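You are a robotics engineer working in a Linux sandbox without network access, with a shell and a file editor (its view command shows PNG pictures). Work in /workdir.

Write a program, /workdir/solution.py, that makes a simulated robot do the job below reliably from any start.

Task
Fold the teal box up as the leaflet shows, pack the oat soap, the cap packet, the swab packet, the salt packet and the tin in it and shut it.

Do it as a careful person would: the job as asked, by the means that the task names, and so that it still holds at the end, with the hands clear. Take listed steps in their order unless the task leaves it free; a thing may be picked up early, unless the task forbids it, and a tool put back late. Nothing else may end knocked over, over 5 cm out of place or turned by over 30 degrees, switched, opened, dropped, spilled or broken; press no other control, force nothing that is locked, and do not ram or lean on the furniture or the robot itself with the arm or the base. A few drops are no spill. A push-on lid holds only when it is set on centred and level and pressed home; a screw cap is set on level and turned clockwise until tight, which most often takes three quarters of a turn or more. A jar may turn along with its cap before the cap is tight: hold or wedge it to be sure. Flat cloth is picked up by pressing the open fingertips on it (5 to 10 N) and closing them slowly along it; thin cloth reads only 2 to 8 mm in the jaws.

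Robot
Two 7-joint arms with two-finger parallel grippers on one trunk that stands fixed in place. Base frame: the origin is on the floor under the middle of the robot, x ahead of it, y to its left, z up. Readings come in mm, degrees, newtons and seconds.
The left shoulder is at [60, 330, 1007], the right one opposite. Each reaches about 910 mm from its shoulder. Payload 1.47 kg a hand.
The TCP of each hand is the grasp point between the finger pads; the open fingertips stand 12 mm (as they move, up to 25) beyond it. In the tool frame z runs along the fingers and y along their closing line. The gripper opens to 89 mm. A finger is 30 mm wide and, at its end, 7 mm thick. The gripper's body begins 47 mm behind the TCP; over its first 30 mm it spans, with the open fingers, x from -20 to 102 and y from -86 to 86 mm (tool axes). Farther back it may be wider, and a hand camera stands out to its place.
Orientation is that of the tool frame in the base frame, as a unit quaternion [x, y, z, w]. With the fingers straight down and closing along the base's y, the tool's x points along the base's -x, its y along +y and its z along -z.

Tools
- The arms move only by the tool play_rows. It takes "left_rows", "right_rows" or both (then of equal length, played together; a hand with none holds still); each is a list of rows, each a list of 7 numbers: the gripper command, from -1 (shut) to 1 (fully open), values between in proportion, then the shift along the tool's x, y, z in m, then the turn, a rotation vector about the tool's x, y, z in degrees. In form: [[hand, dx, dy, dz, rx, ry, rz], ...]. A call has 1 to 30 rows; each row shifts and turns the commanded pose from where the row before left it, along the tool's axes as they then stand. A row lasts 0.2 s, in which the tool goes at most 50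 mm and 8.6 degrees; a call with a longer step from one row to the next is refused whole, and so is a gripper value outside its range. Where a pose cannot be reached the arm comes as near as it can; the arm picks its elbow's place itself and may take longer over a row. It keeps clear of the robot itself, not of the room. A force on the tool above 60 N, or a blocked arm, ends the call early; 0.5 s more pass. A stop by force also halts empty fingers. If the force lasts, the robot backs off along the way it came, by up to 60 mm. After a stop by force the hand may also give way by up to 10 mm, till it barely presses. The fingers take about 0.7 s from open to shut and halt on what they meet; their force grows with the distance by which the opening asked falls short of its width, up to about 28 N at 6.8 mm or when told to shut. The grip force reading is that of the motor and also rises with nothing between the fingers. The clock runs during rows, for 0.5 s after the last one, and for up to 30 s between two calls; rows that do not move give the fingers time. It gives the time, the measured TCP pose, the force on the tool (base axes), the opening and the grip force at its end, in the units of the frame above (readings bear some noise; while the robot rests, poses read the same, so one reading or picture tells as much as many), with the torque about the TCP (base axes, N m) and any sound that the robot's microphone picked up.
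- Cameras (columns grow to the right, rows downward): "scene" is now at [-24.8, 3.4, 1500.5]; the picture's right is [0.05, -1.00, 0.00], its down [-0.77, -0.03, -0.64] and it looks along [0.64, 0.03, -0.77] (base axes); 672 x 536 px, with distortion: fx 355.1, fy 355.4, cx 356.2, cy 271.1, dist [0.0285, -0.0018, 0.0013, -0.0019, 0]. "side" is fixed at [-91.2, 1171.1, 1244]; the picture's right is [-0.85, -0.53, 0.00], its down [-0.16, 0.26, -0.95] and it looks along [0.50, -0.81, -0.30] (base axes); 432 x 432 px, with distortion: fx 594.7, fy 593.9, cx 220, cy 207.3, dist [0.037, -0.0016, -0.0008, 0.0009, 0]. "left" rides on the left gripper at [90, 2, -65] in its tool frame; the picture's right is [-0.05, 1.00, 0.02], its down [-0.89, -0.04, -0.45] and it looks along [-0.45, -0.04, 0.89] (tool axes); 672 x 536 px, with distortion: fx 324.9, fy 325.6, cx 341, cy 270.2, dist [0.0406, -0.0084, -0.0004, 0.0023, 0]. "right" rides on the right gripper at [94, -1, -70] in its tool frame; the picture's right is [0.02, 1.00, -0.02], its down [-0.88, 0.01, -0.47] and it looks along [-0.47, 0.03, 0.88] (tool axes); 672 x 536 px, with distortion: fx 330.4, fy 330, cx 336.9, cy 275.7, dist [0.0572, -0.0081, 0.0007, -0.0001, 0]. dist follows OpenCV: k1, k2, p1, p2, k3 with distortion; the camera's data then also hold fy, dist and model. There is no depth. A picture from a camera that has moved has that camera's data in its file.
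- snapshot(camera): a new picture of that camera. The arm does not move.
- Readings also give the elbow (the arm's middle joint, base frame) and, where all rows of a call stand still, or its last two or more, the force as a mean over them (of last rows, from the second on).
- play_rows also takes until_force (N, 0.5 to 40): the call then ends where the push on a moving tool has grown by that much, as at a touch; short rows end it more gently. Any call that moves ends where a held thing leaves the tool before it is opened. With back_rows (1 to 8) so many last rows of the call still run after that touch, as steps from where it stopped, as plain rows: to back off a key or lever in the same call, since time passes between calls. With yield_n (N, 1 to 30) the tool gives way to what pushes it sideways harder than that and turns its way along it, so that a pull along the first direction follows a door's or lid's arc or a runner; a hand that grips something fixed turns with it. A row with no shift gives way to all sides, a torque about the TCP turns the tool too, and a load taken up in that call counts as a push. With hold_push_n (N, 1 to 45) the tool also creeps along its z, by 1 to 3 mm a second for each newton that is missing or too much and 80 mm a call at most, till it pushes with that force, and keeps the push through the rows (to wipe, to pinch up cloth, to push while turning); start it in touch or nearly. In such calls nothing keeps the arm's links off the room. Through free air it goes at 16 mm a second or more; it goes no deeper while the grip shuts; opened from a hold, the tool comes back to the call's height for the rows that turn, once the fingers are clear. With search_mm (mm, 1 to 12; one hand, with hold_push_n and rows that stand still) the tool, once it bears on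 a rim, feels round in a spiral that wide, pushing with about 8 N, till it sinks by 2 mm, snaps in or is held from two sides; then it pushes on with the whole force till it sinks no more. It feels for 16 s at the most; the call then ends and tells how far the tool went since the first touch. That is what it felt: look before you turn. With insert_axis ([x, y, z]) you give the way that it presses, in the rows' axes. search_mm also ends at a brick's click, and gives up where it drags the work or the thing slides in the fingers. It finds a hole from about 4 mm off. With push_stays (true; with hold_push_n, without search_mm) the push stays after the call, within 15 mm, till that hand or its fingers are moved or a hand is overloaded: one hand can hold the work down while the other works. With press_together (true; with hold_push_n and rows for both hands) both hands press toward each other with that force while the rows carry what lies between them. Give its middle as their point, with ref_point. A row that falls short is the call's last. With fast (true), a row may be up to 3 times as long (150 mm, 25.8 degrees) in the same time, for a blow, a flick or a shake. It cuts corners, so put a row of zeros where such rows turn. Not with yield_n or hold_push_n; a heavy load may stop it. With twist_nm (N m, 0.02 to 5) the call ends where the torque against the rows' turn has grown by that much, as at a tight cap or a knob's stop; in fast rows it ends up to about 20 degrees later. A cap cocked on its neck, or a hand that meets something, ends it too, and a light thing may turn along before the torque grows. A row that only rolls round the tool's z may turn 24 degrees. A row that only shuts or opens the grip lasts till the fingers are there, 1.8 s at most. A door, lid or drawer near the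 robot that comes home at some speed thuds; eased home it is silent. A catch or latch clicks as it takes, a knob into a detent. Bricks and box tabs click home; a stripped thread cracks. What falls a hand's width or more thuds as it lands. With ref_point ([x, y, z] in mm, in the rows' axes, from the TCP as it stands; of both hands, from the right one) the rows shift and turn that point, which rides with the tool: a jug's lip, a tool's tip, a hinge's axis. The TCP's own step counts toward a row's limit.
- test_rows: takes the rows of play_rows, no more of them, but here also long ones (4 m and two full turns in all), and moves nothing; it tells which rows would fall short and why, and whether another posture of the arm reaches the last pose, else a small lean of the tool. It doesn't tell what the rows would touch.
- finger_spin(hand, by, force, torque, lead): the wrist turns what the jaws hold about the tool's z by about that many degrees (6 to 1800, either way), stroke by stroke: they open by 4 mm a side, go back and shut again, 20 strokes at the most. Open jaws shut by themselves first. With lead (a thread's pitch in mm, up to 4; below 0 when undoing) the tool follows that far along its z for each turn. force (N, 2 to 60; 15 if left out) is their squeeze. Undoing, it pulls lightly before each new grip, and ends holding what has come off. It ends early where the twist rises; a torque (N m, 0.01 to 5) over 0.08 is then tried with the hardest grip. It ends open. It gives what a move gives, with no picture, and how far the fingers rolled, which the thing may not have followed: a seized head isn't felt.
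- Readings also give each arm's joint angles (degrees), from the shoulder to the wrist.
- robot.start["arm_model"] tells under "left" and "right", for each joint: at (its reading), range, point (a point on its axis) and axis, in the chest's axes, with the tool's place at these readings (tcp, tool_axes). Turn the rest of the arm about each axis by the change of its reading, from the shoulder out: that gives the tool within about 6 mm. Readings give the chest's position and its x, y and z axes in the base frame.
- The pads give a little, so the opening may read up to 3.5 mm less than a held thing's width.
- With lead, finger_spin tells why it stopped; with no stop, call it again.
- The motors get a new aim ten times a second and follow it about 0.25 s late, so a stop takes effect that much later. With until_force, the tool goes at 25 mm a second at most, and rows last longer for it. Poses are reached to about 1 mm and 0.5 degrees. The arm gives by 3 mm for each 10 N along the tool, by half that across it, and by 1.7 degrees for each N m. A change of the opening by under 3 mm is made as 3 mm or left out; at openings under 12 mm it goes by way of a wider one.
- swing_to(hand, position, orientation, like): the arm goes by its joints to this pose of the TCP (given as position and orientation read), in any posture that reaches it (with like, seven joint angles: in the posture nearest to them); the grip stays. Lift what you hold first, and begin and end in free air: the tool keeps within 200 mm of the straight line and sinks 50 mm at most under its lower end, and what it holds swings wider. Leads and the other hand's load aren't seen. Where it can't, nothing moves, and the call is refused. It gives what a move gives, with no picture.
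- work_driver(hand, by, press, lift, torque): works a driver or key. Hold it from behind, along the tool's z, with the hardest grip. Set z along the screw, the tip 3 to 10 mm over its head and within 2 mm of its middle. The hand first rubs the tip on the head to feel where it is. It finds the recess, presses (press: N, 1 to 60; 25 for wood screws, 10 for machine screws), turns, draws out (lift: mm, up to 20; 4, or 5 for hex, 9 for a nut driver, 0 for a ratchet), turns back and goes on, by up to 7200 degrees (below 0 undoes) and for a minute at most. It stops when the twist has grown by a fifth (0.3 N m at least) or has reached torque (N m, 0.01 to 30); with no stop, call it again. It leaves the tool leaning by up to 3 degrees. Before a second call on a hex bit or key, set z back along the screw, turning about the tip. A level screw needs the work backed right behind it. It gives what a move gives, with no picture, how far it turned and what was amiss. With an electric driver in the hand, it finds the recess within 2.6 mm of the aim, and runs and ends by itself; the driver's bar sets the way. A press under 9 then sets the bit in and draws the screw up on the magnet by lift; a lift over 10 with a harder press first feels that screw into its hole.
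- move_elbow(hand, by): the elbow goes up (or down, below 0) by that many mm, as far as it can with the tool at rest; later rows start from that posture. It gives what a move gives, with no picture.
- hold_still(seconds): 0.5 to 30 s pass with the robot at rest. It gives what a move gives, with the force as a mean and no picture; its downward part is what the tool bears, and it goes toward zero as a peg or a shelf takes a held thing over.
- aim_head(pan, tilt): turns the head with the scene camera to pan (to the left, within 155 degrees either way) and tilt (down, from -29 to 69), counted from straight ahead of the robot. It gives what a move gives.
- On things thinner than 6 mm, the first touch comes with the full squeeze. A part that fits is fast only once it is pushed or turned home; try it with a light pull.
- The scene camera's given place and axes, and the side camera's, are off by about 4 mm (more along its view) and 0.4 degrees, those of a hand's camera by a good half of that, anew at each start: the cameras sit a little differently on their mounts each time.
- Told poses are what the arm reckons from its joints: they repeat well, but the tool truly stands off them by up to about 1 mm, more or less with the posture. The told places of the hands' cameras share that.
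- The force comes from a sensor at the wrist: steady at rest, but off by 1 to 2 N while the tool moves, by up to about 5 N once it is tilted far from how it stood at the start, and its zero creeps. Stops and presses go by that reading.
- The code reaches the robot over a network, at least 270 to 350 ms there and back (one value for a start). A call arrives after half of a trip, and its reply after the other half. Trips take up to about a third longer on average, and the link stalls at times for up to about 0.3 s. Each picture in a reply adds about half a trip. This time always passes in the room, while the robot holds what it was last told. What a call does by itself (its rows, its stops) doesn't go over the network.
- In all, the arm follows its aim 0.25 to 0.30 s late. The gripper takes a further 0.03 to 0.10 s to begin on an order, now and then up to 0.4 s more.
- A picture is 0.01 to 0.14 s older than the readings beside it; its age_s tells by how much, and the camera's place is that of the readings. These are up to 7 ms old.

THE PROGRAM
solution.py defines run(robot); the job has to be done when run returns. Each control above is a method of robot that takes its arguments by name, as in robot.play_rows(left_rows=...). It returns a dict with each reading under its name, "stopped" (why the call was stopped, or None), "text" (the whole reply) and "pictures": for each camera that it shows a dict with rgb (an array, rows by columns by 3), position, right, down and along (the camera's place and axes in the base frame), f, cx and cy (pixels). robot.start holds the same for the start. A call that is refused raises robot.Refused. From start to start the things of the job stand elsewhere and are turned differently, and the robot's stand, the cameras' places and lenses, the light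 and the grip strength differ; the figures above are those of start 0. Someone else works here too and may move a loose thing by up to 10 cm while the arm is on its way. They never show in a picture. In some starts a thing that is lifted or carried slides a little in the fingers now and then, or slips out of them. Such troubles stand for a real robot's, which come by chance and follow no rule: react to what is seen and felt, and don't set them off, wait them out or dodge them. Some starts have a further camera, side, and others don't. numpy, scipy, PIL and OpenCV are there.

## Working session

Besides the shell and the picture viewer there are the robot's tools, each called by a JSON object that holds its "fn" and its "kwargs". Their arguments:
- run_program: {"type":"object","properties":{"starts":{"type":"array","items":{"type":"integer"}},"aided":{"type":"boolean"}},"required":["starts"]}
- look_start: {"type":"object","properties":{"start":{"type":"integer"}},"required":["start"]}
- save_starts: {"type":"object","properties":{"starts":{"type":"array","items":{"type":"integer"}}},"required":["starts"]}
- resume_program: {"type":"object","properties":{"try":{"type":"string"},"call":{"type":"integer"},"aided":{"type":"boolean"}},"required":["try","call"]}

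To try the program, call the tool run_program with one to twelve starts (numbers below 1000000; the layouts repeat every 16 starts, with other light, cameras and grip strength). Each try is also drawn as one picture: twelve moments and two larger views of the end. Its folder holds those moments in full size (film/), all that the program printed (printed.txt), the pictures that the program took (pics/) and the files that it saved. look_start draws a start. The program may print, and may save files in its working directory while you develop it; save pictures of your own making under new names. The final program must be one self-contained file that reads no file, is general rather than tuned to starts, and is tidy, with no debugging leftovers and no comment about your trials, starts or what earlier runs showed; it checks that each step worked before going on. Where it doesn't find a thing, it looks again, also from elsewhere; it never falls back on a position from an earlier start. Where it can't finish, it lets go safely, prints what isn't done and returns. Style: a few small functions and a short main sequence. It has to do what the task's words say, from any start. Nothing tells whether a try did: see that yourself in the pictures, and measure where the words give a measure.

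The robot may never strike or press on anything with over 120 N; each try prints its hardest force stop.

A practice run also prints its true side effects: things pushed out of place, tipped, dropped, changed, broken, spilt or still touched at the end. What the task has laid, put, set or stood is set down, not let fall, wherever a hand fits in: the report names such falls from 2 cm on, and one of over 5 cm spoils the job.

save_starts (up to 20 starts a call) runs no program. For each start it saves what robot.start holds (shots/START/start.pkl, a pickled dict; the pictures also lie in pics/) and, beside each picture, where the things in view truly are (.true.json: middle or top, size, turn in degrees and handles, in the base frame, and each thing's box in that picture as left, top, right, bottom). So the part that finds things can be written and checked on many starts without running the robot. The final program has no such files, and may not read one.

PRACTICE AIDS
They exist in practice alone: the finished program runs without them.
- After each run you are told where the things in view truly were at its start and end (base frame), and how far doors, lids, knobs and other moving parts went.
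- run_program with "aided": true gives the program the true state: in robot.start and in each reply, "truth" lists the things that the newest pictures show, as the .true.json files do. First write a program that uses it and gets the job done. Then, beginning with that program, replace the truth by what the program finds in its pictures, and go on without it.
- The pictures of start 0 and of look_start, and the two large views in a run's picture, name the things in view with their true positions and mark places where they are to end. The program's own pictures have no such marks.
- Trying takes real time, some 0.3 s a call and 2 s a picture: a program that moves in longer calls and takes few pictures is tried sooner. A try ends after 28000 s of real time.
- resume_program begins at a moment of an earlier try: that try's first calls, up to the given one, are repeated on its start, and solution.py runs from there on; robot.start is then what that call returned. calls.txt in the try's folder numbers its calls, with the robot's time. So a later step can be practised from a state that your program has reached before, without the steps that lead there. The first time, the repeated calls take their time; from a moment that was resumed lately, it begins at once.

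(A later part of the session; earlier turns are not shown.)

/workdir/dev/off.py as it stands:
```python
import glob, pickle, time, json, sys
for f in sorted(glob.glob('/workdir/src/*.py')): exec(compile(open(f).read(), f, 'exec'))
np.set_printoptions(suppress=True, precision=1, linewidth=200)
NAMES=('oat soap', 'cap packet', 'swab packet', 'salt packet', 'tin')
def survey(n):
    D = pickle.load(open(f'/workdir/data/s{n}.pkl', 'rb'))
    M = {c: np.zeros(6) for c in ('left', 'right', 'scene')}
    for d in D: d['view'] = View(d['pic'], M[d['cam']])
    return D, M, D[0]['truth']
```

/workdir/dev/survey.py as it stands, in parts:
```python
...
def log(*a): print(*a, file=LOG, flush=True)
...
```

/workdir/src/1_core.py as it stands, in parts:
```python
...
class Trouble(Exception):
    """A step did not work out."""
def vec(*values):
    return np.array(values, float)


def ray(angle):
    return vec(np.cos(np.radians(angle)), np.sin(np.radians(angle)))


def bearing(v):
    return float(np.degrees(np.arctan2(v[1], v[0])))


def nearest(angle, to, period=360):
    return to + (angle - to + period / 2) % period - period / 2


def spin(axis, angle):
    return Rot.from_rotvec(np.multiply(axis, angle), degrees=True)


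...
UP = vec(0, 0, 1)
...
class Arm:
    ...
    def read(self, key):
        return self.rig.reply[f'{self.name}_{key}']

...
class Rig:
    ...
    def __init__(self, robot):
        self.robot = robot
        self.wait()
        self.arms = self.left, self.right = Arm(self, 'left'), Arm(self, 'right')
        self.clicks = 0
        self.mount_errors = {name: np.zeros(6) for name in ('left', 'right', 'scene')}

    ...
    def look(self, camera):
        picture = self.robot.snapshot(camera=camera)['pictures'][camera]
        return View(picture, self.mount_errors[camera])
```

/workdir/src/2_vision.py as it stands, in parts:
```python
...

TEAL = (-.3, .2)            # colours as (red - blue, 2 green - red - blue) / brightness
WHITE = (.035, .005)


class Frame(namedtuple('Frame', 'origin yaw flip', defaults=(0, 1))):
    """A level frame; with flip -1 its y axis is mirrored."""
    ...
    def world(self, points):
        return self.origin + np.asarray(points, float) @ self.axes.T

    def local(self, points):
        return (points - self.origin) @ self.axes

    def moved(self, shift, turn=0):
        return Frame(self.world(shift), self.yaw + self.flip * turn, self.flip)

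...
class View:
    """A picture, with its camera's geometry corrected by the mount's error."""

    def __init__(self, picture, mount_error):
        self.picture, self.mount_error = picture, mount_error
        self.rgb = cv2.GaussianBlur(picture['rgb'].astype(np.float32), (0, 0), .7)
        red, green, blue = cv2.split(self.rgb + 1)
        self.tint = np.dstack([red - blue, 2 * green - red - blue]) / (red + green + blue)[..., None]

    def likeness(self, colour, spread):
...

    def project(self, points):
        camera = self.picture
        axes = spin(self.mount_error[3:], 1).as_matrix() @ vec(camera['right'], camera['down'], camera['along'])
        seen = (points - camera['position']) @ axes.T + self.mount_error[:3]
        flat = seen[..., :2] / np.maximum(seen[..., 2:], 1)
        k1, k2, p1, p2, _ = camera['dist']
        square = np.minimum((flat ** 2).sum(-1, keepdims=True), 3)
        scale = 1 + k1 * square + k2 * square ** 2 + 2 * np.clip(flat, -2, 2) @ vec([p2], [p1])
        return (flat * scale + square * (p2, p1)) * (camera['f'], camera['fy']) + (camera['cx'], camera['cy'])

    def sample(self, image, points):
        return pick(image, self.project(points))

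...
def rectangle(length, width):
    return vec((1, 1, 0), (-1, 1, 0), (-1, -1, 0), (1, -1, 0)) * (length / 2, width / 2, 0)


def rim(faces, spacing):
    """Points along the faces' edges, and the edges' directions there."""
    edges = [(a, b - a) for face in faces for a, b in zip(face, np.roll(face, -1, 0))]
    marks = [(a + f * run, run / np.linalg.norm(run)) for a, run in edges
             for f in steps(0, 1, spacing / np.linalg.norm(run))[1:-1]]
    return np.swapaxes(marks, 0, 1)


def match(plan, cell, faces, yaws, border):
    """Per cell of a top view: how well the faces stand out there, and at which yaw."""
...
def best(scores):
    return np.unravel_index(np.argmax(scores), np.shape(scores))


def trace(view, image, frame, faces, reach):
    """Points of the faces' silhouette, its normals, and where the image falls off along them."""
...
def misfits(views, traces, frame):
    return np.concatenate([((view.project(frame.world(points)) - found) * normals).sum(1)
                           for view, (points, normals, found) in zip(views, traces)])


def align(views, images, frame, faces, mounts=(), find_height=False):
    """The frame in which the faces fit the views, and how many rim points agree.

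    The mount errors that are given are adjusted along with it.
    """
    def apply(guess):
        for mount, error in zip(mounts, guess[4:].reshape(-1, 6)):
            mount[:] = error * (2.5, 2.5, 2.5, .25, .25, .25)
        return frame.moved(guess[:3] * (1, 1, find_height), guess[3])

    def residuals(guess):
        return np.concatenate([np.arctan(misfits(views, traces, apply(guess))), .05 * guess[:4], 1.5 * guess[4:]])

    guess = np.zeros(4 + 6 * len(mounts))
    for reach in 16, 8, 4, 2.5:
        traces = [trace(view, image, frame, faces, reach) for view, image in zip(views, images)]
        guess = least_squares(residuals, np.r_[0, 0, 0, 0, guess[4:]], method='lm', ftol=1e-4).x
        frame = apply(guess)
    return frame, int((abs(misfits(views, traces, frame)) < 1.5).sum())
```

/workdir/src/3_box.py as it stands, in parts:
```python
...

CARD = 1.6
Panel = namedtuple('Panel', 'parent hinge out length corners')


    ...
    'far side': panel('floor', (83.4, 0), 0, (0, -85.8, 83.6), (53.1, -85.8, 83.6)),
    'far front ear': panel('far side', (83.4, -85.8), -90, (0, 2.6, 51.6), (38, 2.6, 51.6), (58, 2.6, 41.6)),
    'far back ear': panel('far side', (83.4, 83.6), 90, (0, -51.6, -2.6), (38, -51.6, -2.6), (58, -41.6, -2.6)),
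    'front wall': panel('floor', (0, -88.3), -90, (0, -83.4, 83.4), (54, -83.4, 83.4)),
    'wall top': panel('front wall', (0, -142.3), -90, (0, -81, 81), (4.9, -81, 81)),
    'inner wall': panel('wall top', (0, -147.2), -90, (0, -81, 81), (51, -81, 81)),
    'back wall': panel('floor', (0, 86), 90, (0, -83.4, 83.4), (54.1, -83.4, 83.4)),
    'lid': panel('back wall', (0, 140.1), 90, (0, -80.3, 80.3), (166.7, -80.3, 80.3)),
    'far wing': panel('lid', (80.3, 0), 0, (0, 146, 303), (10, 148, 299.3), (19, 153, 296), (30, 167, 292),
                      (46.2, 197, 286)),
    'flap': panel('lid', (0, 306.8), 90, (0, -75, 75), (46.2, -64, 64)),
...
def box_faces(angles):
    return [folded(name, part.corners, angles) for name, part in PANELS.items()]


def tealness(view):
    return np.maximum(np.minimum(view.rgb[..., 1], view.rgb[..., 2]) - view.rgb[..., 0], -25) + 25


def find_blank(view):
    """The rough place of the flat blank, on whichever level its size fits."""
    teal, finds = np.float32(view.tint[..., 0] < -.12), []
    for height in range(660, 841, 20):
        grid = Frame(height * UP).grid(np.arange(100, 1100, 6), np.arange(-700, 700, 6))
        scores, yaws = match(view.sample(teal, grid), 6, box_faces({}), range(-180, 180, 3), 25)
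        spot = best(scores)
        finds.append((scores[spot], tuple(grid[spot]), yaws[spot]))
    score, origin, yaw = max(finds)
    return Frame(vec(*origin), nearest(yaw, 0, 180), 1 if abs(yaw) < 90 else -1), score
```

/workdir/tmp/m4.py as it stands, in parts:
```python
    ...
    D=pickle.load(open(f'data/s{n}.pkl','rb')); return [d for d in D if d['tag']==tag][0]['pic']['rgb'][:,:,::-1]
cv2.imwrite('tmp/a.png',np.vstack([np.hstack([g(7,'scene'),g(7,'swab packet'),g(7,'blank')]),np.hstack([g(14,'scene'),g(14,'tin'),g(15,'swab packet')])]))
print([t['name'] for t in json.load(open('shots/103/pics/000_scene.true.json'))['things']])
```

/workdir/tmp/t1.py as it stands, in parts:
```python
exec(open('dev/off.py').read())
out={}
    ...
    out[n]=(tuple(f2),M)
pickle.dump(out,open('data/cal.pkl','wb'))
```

```bash
cd /workdir && cat >> dev/off.py <<'E'
def true_frame(T):
    ax=[]; 
    for k,t in T.items():
        if 'axis' in t: ax.append(nearest(bearing(t['axis']),T['teal box']['yaw'],90))
    P={'lid':(0,223.5),'lid flap':(0,329.9),'back wall':(0,113),'front wall':(0,-115.3),'wall top':(0,-144.7),'inner wall':(0,-173.3),'left side':(-110,-1.1),'right side':(110,-1.1)}
    A=np.array([P[k] for k in P if 'teal box '+k in T]); B=np.array([T['teal box '+k]['centre'][:2] for k in P if 'teal box '+k in T])
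    a=(A-A.mean(0))@[1,1j]; b=(B-B.mean(0))@[1,1j]; yaw=np.degrees(np.angle((b*a.conj()).sum()))
    o=B.mean(0)-spin(UP,yaw).apply([*A.mean(0),0])[:2]
    z=(T['teal box']['centre'][2]+sum(T['teal box']['foot_top_z']))/3
    return Frame(vec(*o,z),nearest(yaw,0,180),1 if abs(yaw)<90 else -1)
E
cat > tmp/t2.py <<'E'
exec(open('dev/off.py').read())
C=pickle.load(open('data/cal.pkl','rb'))
acc=0
for n in range(16):
    D,M,T=survey(n); fr=Frame(*C[n][0]); tf=true_frame(D[-1]['truth'])
    for k in M: M[k][:]=C[n][1][k]
    DD=[d for d in D if d['tag'] in('scene','blank')]; V=[d['view'] for d in DD]
    for d in DD: d['k']=(d['pic']['f'],d['pic']['fy'],d['pic']['cx'],d['pic']['cy'],d['pic']['dist'][0])
    tr=[trace(v,tealness(v),fr,box_faces({}),2.5) for v in V]
    r0=np.sqrt(np.mean(np.arctan(misfits(V,tr,fr))**2))
    def res(g):
        f=tf
        for i,k in enumerate(M): M[k][:]=g[12+6*i:18+6*i]*(2.5,2.5,2.5,.25,.25,.25)
        for d in DD:
            i=list(M).index(d['cam']); p=d['pic']; k=d['k']
            p['f'],p['fy'],p['cx'],p['cy']=k[0]*(1+g[i]/100),k[1]*(1+g[i]/100),k[2]+3*g[3+i],k[3]+3*g[6+i]
        out=[((v.project(f.world(p))-fo)*no).sum(1)+g[9+list(M).index(d['cam'])] for d,v,(p,no,fo) in zip(DD,V,tr)]
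        return np.r_[np.arctan(np.concatenate(out)),1.5*g]
    g=least_squares(res,np.zeros(30),method='lm').x
    print(n,round(fr.yaw-tf.yaw,2),round(r0,2),'->',round(np.sqrt(np.mean(res(g)[:-30]**2)),2),'f%',g[:3],'c',3*g[3:9],'bias',g[9:12],M['left'],M['right'])
    grid=tf.grid(np.arange(-150,150,1/3),np.arange(-215,370,1/3))
    acc=acc+np.median([v.sample(v.picture['rgb'],grid) for v in V[1:]],0)
im=np.uint8(np.clip(acc/16*1.3,0,255))[:,:,::-1].copy()
for f in box_faces({}): cv2.polylines(im,[np.int32((f[:,1::-1]+(215,150))*3*16)],True,(0,0,255),1,shift=4)
cv2.imwrite('tmp/a.png',im)
E
python3 tmp/t2.py
```

```text
0 -0.21 0.46 -> 0.46 f% [-0.3  0.1  0.2] c [1.6 1.  0.  1.7 0.8 0.6] bias [-0.3 -0.5 -0.6] [-0.8 -1.3 -0.1  0.  -0.   0.1] [ 0.8 -0.5 -3.2  0.4 -0.1  0.1]
1 -0.09 0.44 -> 0.43 f% [-1.7  0.4  1. ] c [-1.6 -2.  -0.8  0.9  2.3  1.6] bias [ 0.3  0.1 -0.8] [-0.9 -2.5  1.3  0.3  0.1  0.1] [-0.  -2.  -2.8  0.3  0.2 -0.1]
2 0.22 0.45 -> 0.51 f% [-1.   0.2  0.3] c [ 1.5  1.2  0.2 -1.4  0.5 -0.1] bias [-0.2  0.2 -0.5] [-1.5  1.8  2.6 -0.1 -0.1 -0.3] [-1.7  0.5 -1.9  0.2 -0.  -0.1]
3 -0.01 0.49 -> 0.56 f% [0.1 0.4 0.4] c [-0.3  1.  -1.4 -0.1 -2.4 -0.9] bias [-0.2 -0.3 -0.9] [ 1.   0.6 -1.8  0.2  0.1  0.1] [-3.4  2.  -0.7  0.1 -0.2  0.2]
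4 -0.25 0.36 -> 0.4 f% [ 0.6 -0.1  0.6] c [ 0.4 -1.  -1.1  2.4  1.9 -1.3] bias [ 0.2  0.2 -0.1] [ 2.9  3.7 -5.4  0.4  0.   0.2] [-1.2 -0.1 -2.1  0.2 -0.1  0.1]
5 0.01 0.43 -> 0.42 f% [-1.2  0.8  0.8] c [-0.3  0.6  0.7  0.1  1.9  0.4] bias [-0.6 -0.4 -0.5] [-0.7 -1.2  0.7  0.2  0.1 -0.2] [ 1.   0.6 -3.1  0.2 -0.   0.1]
6 0.17 0.48 -> 0.61 f% [-0.7 -0.1 -0. ] c [-1.4 -1.9  0.3  0.1  0.8 -2.2] bias [-0.  -0.8 -0.5] [ 1.7 -2.2  1.3 -0.  -0.1 -0.2] [ 1.3  0.9  1.  -0.1 -0.  -0.4]
7 -0.19 0.44 -> 0.54 f% [-1.1 -0.1  0.3] c [ 0.9 -0.1  1.4  0.2 -2.8  1.7] bias [ 1.  -0.8 -0.7] [-2.3 -2.3  2.1 -0.   0.1 -0.2] [-0.8  5.3 -1.8 -0.1  0.1  0.1]
8 -0.1 0.43 -> 0.48 f% [ 0.8 -0.3  0.7] c [-0.4  0.1  1.  -0.   1.8 -0.7] bias [ 0.3  0.  -0.4] [ 2.   1.  -1.8  0.   0.  -0.1] [ 1.1  2.1 -1.1  0.1 -0.1  0.1]
9 0.29 0.42 -> 0.43 f% [-0.2 -0.   0.5] c [-1.  -0.8 -0.3 -0.2  0.5 -1.2] bias [-0.4 -0.  -0.3] [ 1.9 -0.7 -1.8  0.3  0.3 -0.2] [-1.7  2.3 -1.3  0.2  0.3 -0.1]
10 -0.79 0.44 -> 0.55 f% [-0.6  1.2  0.5] c [ 0.5  1.3 -1.2 -0.4  0.2 -2. ] bias [ 0.2 -0.1 -0.6] [ 1.9  1.3 -3.3  0.3 -0.1 -0.2] [-0.  -0.1 -2.2  0.  -0.1  0.1]
11 0.16 0.42 -> 0.43 f% [-0.1 -0.3  0.7] c [-1.1  0.6 -0.4  1.7  2.  -2.3] bias [-0.   1.2 -0.5] [ 0.5 -3.9 -1.   0.2  0.1  0.1] [-0.5 -1.2 -1.4  0.2  0.1  0.1]
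12 -0.09 0.42 -> 0.45 f% [-0.2 -0.1  0.3] c [ 0.2 -1.2  1.   1.7  1.2 -1. ] bias [-0.1 -0.2 -0.4] [ 1.2 -1.3 -1.3  0.2 -0.  -0. ] [ 1.6  2.  -2.6  0.3 -0.1  0.1]
13 0.03 0.4 -> 0.42 f% [-0.1 -0.5  0.3] c [ 1.1  0.1  1.9 -0.6  0.5 -0.4] bias [0.  0.2 0. ] [ 2.   1.6 -2.6  0.3  0.1  0.1] [-0.1  2.5 -0.1  0.1 -0.1  0. ]
14 0.07 0.42 -> 0.38 f% [-0.3  0.   0.9] c [ 0.3  0.5  0.3  0.6  1.1 -0.5] bias [-0.2 -0.1 -0.9] [-0.5 -3.  -1.7  0.3 -0.  -0. ] [ 0.3  2.9 -1.6  0.1  0.  -0.2]
15 -0.16 0.38 -> 0.43 f% [ 0.2 -0.3  0.9] c [ 0.  -0.3 -1.5  1.  -0.2 -0.8] bias [-0.  -0.6 -0. ] [ 0.3 -2.1 -2.8  0.3 -0.1  0. ] [-0.9  1.5 -0.5  0.1 -0.2  0. ]
```

View /workdir/tmp/a.png

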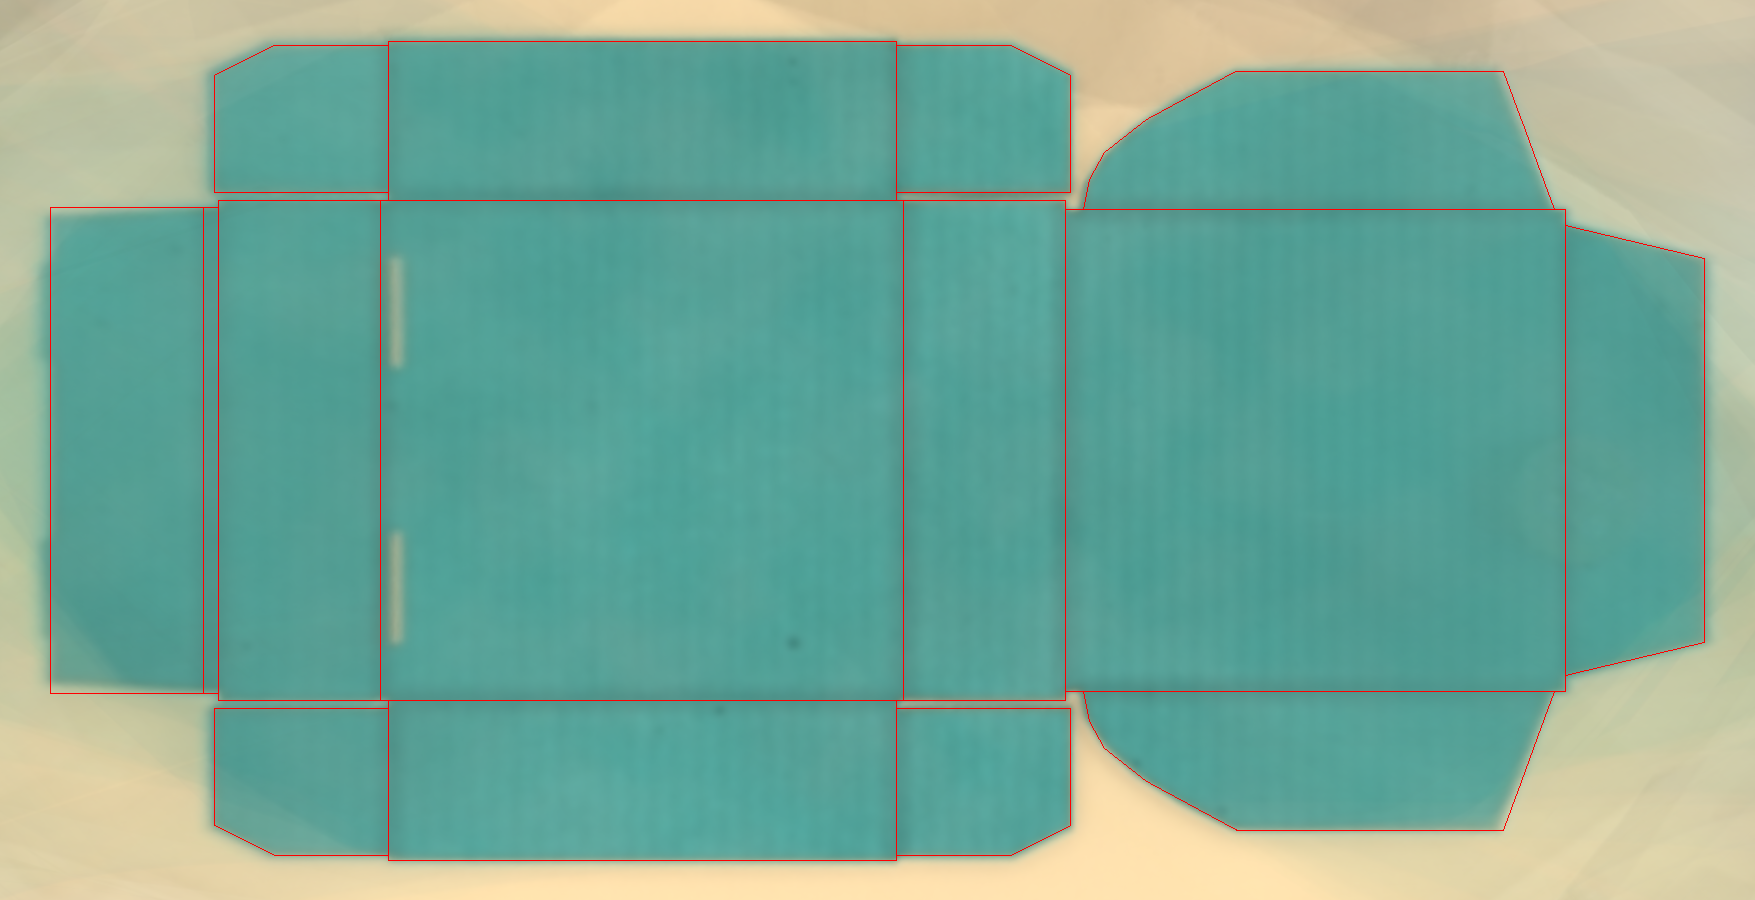

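```bash
cd /workdir && python3 - <<'E'
s=open('/workdir/src/2_vision.py').read()
s=s.replace("spin(self.mount_error[3:], 1)","spin(self.error[3:6], 1)").replace("self.mount_error[:3]","self.error[:3]")
s=s.replace("def __init__(self, picture, mount_error):\n        self.picture, self.mount_error = picture, mount_error","def __init__(self, picture, error):\n        self.picture, self.error = picture, error")
s=s.replace('''"""A picture, with its camera's geometry corrected by the mount's error."""''','''"""A picture, and its camera corrected by an error: shift, turn and zoom."""''')
s=s.replace("scale = 1 + k1 * square","scale = 1 + self.error[6] + k1 * square")
a=s.index("def align(")
s=s[:a]+'''def align(views, images, frame, faces, errors=(), find_height=False):
    """The frame in which the faces fit the views, and how many rim points agree.

    The camera errors that are given are adjusted along with it.
    """
    def apply(guess):
        for error, share in zip(errors, guess[4:].reshape(-1, 7)):
            error[:] = share * (2.5, 2.5, 2.5, .25, .25, .25, .007)
        return frame.moved(guess[:3] * (1, 1, find_height), guess[3])

    def residuals(guess):
        return np.r_[np.arctan(misfits(views, traces, apply(guess))), .05 * guess[:4], 2 * guess[4:]]

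    guess = np.zeros(4 + 7 * len(errors))
    for reach in 16, 8, 4, 2.5:
        traces = [trace(view, image, frame, faces, reach) for view, image in zip(views, images)]
        guess = least_squares(residuals, np.r_[0, 0, 0, 0, guess[4:]], method='lm', ftol=1e-5).x
        frame = apply(guess)
    return frame, int((abs(misfits(views, traces, frame)) < 1.5).sum())
'''
s=s.replace("TEAL = (-.3, .2)            # colours as (red - blue, 2 green - red - blue) / brightness\nWHITE = (.035, .005)\n","WHITE = (.035, .005)        # tints are (red - blue, 2 green - red - blue) / brightness\n")
open('/workdir/src/2_vision.py','w').write(s)
s=open('/workdir/src/1_core.py').read()
s=s.replace("self.mount_errors = {name: np.zeros(6)","self.camera_errors = {name: np.zeros(7)").replace("self.mount_errors[camera]","self.camera_errors[camera]")
open('/workdir/src/1_core.py','w').write(s)
s=open('/workdir/src/3_box.py').read()
s=s.replace("(0, 2.6, 51.6), (38, 2.6, 51.6), (58, 2.6, 41.6)","(0, 1, 52.4), (38, 1, 52.4), (58.5, 1, 42)").replace("(0, -51.6, -2.6), (38, -51.6, -2.6), (58, -41.6, -2.6)","(0, -52.4, -1), (38, -52.4, -1), (58.5, -42, -1)")
s=s.replace("(0, -81, 81), (4.9, -81, 81)","(0, -80.3, 80.3), (4.9, -80.3, 80.3)").replace("(0, -81, 81), (51, -81, 81)","(0, -80.3, 80.3), (51.5, -78, 78)")
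s=s.replace("(0, 146, 303), (10, 148, 299.3), (19, 153, 296), (30, 167, 292),\n                      (46.2, 197, 286)","(0, 146, 301.5), (10, 148, 298), (19, 153, 295), (30, 167, 291),\n                      (46.2, 197, 285.5)")
a=s.index("def tealness")
s=s[:a]+'''def tealness(view):
    teal = view.rgb @ np.float32((-1, .6, .4))
    return np.clip(teal + 15, 0, None) / (np.percentile(teal, 99) + 16)


def find_blank(view):
    """The place of the flat blank, from a single view."""
    teal, faces = tealness(view), box_faces({})
    grid = Frame(DESK_HEIGHT * UP).grid(np.arange(100, 1100, 6), np.arange(-700, 700, 6))
    scores, yaws = match(view.sample(teal, grid), 6, faces, range(-180, 180, 3), 25)
    spot = best(scores)
    if scores[spot] < .5:
        raise Trouble('the flat box is not in view')
    rough = Frame(grid[spot], nearest(yaws[spot], 0, 180), 1 if -90 <= yaws[spot] < 90 else -1)
    return align([view], [teal], rough, faces, find_height=True)[0]
'''
s=s.replace("CARD = 1.6\n","CARD = 1.6\nDESK_HEIGHT = 750           # only where the search begins\n")
open('/workdir/src/3_box.py','w').write(s)
s=open('/workdir/dev/off.py').read().replace("np.zeros(6)","np.zeros(7)")
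s+='''
def calibrated(n):
    D,M,T=survey(n); C=pickle.load(open('/workdir/data/cal.pkl','rb'))
    for k in M: M[k][:]=C[n][1][k]
    return D,T,Frame(*C[n][0])
'''
open('/workdir/dev/off.py','w').write(s)
E
cat > tmp/t1.py <<'E'
exec(open('dev/off.py').read())
out={}
for n in range(16):
    D,M,T=survey(n); t0=time.time()
    f1=find_blank(D[0]['view']); t1=time.time()
    tf=true_frame(D[-1]['truth'])
    V=[d['view'] for d in D if d['tag'] in('scene','blank')]
    f2,c2=align(V,[tealness(v) for v in V],f1._replace(origin=vec(*f1.origin[:2],tf.origin[2])),box_faces({}),list(M.values()))
    f3,c3=align(V[:1],[tealness(V[0])],f2,box_faces({}))
    print(n,f1.origin-tf.origin,'|',f2.origin-tf.origin,round(f2.yaw-tf.yaw,2),f2.flip,c2,f3.origin-f2.origin,M['left'],round(t1-t0,1),round(time.time()-t1,1))
    out[n]=(tuple(f2),M)
pickle.dump(out,open('data/cal.pkl','wb'))
E
python3 tmp/t1.py
cat > tmp/t3.py <<'E'
exec(open('dev/off.py').read())
D,T,fr=calibrated(14); v=D[0]['view']
im=cv2.resize(v.picture['rgb'][110:260,290:470,::-1],None,fx=5,fy=5,interpolation=cv2.INTER_CUBIC)
D,T,fr=calibrated(7); v=D[0]['view']
im2=cv2.resize(v.picture['rgb'][130:280,210:390,::-1],None,fx=5,fy=5,interpolation=cv2.INTER_CUBIC)
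cv2.imwrite('tmp/a.png',np.hstack([im,im2]))
E
python3 tmp/t3.py
```

```text
0 [ 1.   0.4 -4.3] | [-0.7 -0.4  0. ] -0.18 1 1597 [-0.  0.  0.] [ 0.3  0.2  0.1 -0.   0.1  0.  -0. ] 0.4 0.5
1 [-4.5 -0.7 -2.6] | [ 0.  -0.4  0. ] 0.05 1 1503 [0. 0. 0.] [-1.7 -1.8  1.9  0.2 -0.1  0.1 -0. ] 0.4 0.5
2 [ 1.5  1.3 -4.4] | [ 0.2 -0.7  0. ] 0.22 1 1557 [-0.1  0.1  0. ] [-1.   0.7  4.3 -0.  -0.  -0.1 -0. ] 0.4 0.5
3 [ 6.   4.  -3.4] | [ 0.1 -1.3  0. ] -0.03 1 1469 [0.1 0.  0. ] [ 1.3  0.7 -3.   0.3  0.1  0.  -0. ] 0.4 0.5
4 [1.3 4.6 6.5] | [-0.5 -0.4  0. ] -0.18 1 1422 [-0.1  0.1  0. ] [ 2.4  4.  -5.5  0.   0.2  0.1  0. ] 0.4 0.5
5 [-2.3 -3.1 -1.7] | [ 0.4 -0.3  0. ] 0.03 1 1560 [-0.1 -0.1  0. ] [-0.6 -1.9  3.   0.1  0.  -0.1 -0. ] 0.4 0.6
6 [ 8.7 -3.1  0.2] | [-1.6  0.2  0. ] 0.23 -1 1358 [ 0.2 -0.   0. ] [ 0.2 -1.3  2.5  0.1 -0.2 -0.1 -0. ] 0.4 1.0
7 [  2.5  -4.4 -16.1] | [-1.7 -1.   0. ] -0.16 1 1525 [ 0.5 -0.2  0. ] [-1.2 -0.1 -0.   0.   0.1 -0.2 -0. ] 0.4 0.5
8 [-1.3 -4.9  6.1] | [-0.4 -0.8  0. ] -0.06 1 1548 [ 0. -0.  0.] [ 1.1  1.5 -3.6  0.1  0.  -0.1  0. ] 0.4 0.5
9 [ 2.9 -0.1  4.5] | [-0.2 -0.7  0. ] 0.23 1 1610 [ 0.1 -0.   0. ] [ 1.9 -1.5 -0.4  0.2  0.   0.  -0. ] 0.4 0.5
10 [4.6 6.1 5.3] | [-0.1  0.   0. ] -0.63 1 1539 [0.3 0.3 0. ] [ 2.1  0.5 -1.9  0.2  0.2 -0.6 -0. ] 0.4 0.6
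11 [9.1 0.1 4.8] | [-0.4 -0.4  0. ] 0.13 1 1530 [ 0.2 -0.   0. ] [ 0.1 -2.9 -0.5  0.1 -0.1  0.2 -0. ] 0.4 0.5
12 [ 2.  -5.7  2.1] | [-0.3  0.5  0. ] -0.06 1 1533 [ 0.2 -0.2  0. ] [ 1.1  0.1 -0.7  0.1  0.  -0.1 -0. ] 0.4 0.5
13 [-2.  -8.   4.2] | [ 0.  -0.5  0. ] 0.05 1 1457 [ 0.  -0.1  0. ] [ 2.4  0.6 -2.   0.3  0.2  0.1 -0. ] 0.4 0.5
14 [ 3.9 -2.3 -1. ] | [ 0.1 -0.3  0. ] 0.08 1 1476 [ 0.1 -0.   0. ] [-0.2 -2.7 -1.2  0.2 -0.   0.  -0. ] 0.4 0.5
15 [-1.3  6.8  6.3] | [-0.8 -0.1  0. ] -0.17 1 1564 [-0.1  0.1  0. ] [ 0.2 -1.2 -2.7  0.3 -0.  -0.   0. ] 0.4 0.6
```

View /workdir/tmp/a.png

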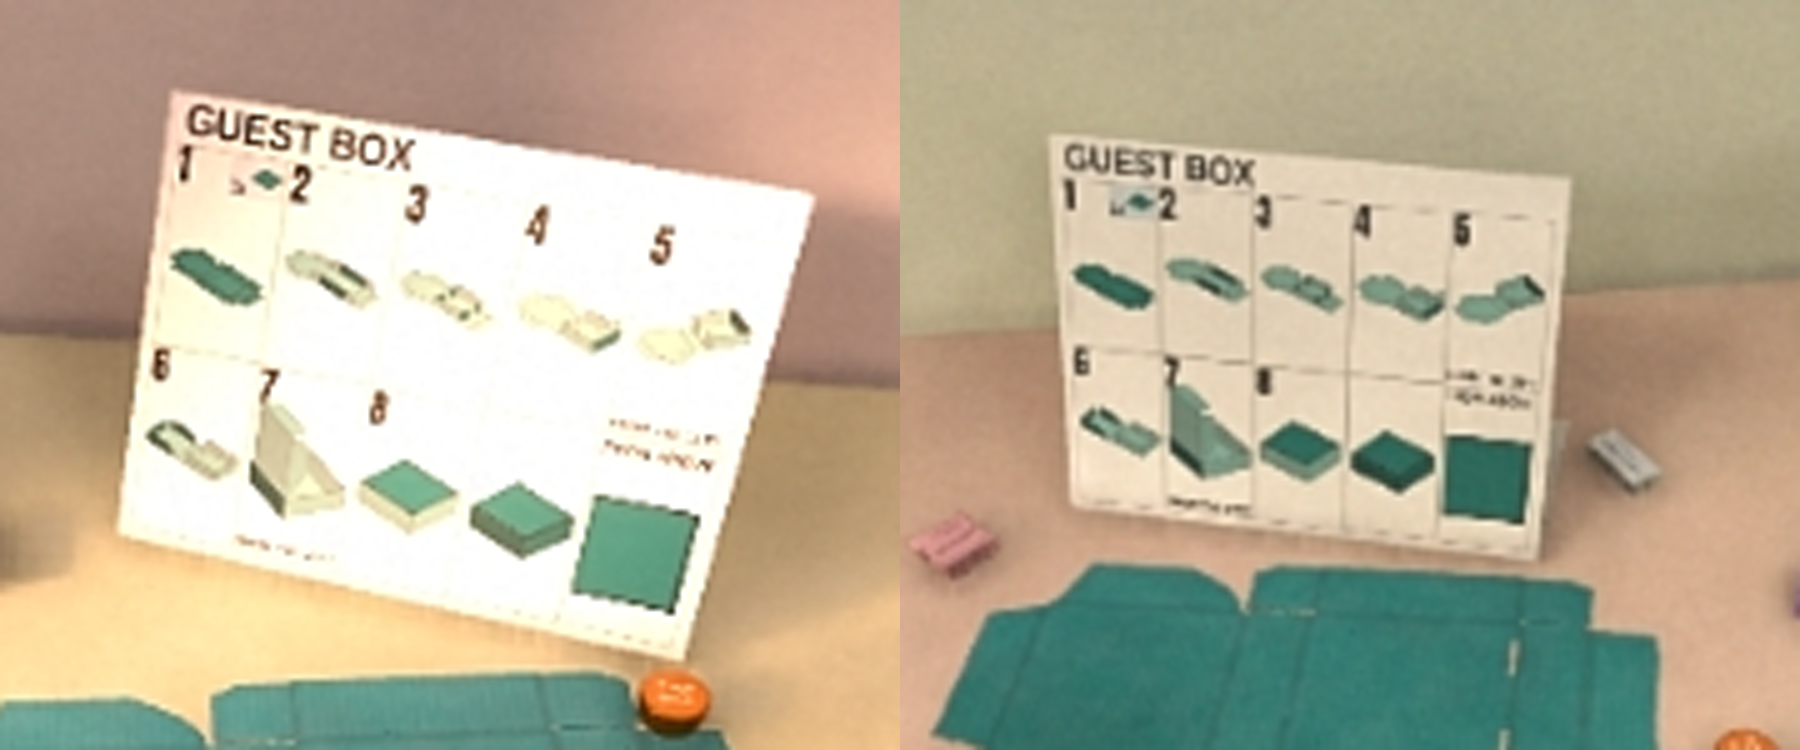

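```bash
cd /workdir && cat > tmp/t3.py <<'E'
exec(open('dev/off.py').read())
for n,o,pts in ((14,(290,110),[(118,532),(684,657),(815,195),(172,90)]),(7,(210,130),[(170,505),(640,558),(672,178),(148,135)])):
    D,T,fr=calibrated(n); v=D[0]['view']; px=np.array(pts)/5+o-.4
    def res(g):
        f=Frame(vec(g[0],g[1],fr.origin[2]),g[2]); w=g[3]/2
        return (v.project(f.world([(0,w,0),(0,-w,0),(g[4],-w,g[5]),(g[4],w,g[5])]))-px).ravel()
    r=least_squares(res,[700,0,0,420,150,260]); print(r.x,r.fun)
E
python3 tmp/t3.py
```

```text
[ 766.5 -107.7  -18.   427.3  152.7  262.4] [ 0.  -0.1 -0.   0.1  0.  -0.1 -0.   0.1]
[775.9 194.2  -9.2 428.3 155.4 260.3] [ 0.   0.1 -0.1 -0.1  0.1  0.1 -0.  -0.1]
```

```bash
cd /workdir && python3 - <<'E'
s=open('/workdir/src/2_vision.py').read()
s=s.replace('''    def project(self, points):''','''    def edges(self):
        light = np.log(self.rgb + 20)
        slopes = np.dstack([cv2.Sobel(light, -1, 1, 0), cv2.Sobel(light, -1, 0, 1)])
        return np.tanh(2 * np.linalg.norm(slopes, axis=2))

    def project(self, points):''')
s=s.replace("WHITE = (.035, .005)        # tints are (red - blue, 2 green - red - blue) / brightness\n\n\n","\n")
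open('/workdir/src/2_vision.py','w').write(s)
E
cat > src/4_table.py <<'E'


# ---------------------------------------------------------------- the table and the things

LEAFLET = vec((0, 214, 0), (0, -214, 0), (154, -214, 261), (154, 214, 261))
THING_HEIGHT = 19

# Usual size, tint, and the place in the box: x, y and the way that the long side points.
Kind = namedtuple('Kind', 'length width tint')
KINDS = {
    'cap packet': Kind(50, 50, (.11, -.13)),
    'tin': Kind(45, 45, (.39, -.08)),
    'swab packet': Kind(76, 34, (.02, .005)),
    'oat soap': Kind(63, 43, (.25, .13)),
    'salt packet': Kind(56, 40, (-.02, -.16)),
}


def find_table(scene, close_views, height):
    """A frame on the table's near edge, and how far the table goes to either side."""
    depths, along, finds = np.arange(210, 650.), np.arange(-450, 450, 10), []
    edges = {view: view.edges() for view in (scene, *close_views)}
    for yaw in np.arange(-16, 16, .25):
        frame = Frame(height * UP, yaw)
        lines = [view.sample(image, frame.grid(depths, along)).mean(1) for view, image in edges.items()]
        scores = lines[0] * np.mean(lines[1:], 0)
        finds.append((scores.max(), depths[scores.argmax()], yaw))
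    _, depth, yaw = max(finds)
    table = Frame(height * UP, yaw).moved((depth, 0, 0))
    widths = np.arange(500, 860, 2)
    sides = [side * widths[np.argmax(np.percentile(
        scene.sample(edges[scene], table.grid(np.arange(20, 500, 10), side * widths)), 25, axis=0) > .25)]
        for side in (-1, 1)]
    return table, sides


def find_leaflet(view, table):
    edges, points = cv2.GaussianBlur(view.edges(), (0, 0), 1), rim([LEAFLET], 25)[0]
    places = table.grid(np.arange(260, 520, 5), np.arange(-400, 400, 5)).reshape(-1, 1, 3)
    yaws = np.arange(-30, 31, 1.5)
    turn, place = best([view.sample(edges, places + spin(UP, yaw).apply(points)).mean(1) for yaw in yaws])
    return Frame(places[place, 0], yaws[turn])


def top_face(name, scale):
    kind = KINDS[name]
    if name == 'tin':
        return vec(*[(*ray(angle), 0) for angle in range(0, 360, 15)]) * kind.width / 2 * scale
    return rectangle(kind.length, kind.width) * scale
E
cat > tmp/t3.py <<'E'
exec(open('dev/off.py').read())
ims=[]; out={}
for n in range(16):
    D,T,fr=calibrated(n); v=D[0]['view']; t0=time.time()
    tb,sides=find_table(v,[d['view'] for d in D if d['tag']=='blank'],fr.origin[2]-.8); t1=time.time()
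    lf=find_leaflet(v,tb); out[n]=(tuple(tb),sides,tuple(lf))
    print(n,tb.origin,tb.yaw,sides,'leaflet corners',tb.local(lf.world(LEAFLET[:2]))[:,:2].ravel(),'blank',tb.local(fr.origin)[:2],round(fr.yaw-tb.yaw),round(t1-t0,1),round(time.time()-t1,1))
    im=v.picture['rgb'][:,:,::-1].copy()
    for P in (lf.world(LEAFLET),tb.world([(500,sides[0],0),(0,sides[0],0),(0,0,0),(0,sides[1],0),(500,sides[1],0)])): cv2.polylines(im,[np.int32(v.project(P)*16)],len(P)==4,(0,0,255),1,shift=4)
    ims.append(im[110:380,90:590])
pickle.dump(out,open('data/tab.pkl','wb'))
cv2.imwrite('tmp/a.png',np.vstack([np.hstack(ims[i:i+4]) for i in range(0,16,4)]))
E
python3 tmp/t3.py
```

```text
0 [341.9  -7.5 743.2] -1.25 [np.int64(-574), np.int64(774)] leaflet corners [ 470.9  289.   469.1 -139. ] blank [239.6  37.8] 28 2.0 1.6
1 [415.6 -34.5 745.2] -4.75 [np.int64(-724), np.int64(628)] leaflet corners [ 408.   133.2  542.  -273.2] blank [ 207.9 -162.8] -10 2.1 1.6
2 [382.7  15.  739.2] 2.25 [np.int64(-658), np.int64(684)] leaflet corners [ 347.8  273.7  442.2 -143.7] blank [151.9 -45.7] 29 2.0 1.5
3 [280.6  14.7 749.2] 3.0 [np.int64(-672), np.int64(676)] leaflet corners [ 540.   198.1  440.  -218.1] blank [161.6 -96.8] -24 2.3 1.6
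4 [412.7 -43.4 737.2] -6.0 [np.int64(-690), np.int64(652)] leaflet corners [ 355.   293.1  455.  -123.1] blank [ 191.3 -116.7] 15 2.1 1.6
5 [313.1 -34.3 749.2] -6.25 [np.int64(-550), np.int64(796)] leaflet corners [460.9 348.4 429.1 -78.4] blank [172.8  60.9] -15 2.2 1.5
6 [284.9  -6.2 738.2] -1.25 [np.int64(-652), np.int64(694)] leaflet corners [441.3 336.5 328.7 -76.5] blank [146.6 103.9] -30 2.1 1.6
7 [372.3  35.8 737.2] 5.5 [np.int64(-610), np.int64(738)] leaflet corners [473.6 327.2 366.4 -87.2] blank [219.3  37.4] -10 2.1 1.6
8 [373.   -4.9 737.2] -0.75 [np.int64(-648), np.int64(692)] leaflet corners [ 371.5  104.4  498.5 -304.4] blank [203.1 -66.2] 17 2.1 1.4
9 [319.   -1.4 750.2] -0.25 [np.int64(-642), np.int64(698)] leaflet corners [ 408.5  238.9  421.5 -188.9] blank [131.1 -36.8] -33 2.1 1.6
10 [451.6 -55.5 744.2] -7.0 [np.int64(-702), np.int64(640)] leaflet corners [ 385.3  127.3  524.7 -277.3] blank [ 183.8 -105.7] 49 2.1 1.5
11 [435.  -41.9 746.2] -5.5 [np.int64(-712), np.int64(636)] leaflet corners [ 389.5  128.   430.5 -298. ] blank [ 198.9 -103.9] -6 2.1 1.5
12 [325.2  22.7 746.2] 4.0 [np.int64(-560), np.int64(778)] leaflet corners [471.1 432.4 418.9   7.6] blank [108.4 -31. ] -3 2.1 1.5
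13 [282.9  -8.6 738.2] -1.75 [np.int64(-580), np.int64(760)] leaflet corners [ 387.9  183.7  412.1 -243.7] blank [156.8  22.1] 16 2.0 1.5
14 [304.3 -32.  738.2] -6.0 [np.int64(-648), np.int64(706)] leaflet corners [ 504.   180.4  426.  -240.4] blank [248.3 -67.9] 9 2.1 1.5
15 [369.6 -32.3 738.2] -5.0 [np.int64(-610), np.int64(730)] leaflet corners [338.2 352.6 441.8 -62.6] blank [222.5   2.7] 34 2.1 1.5
```

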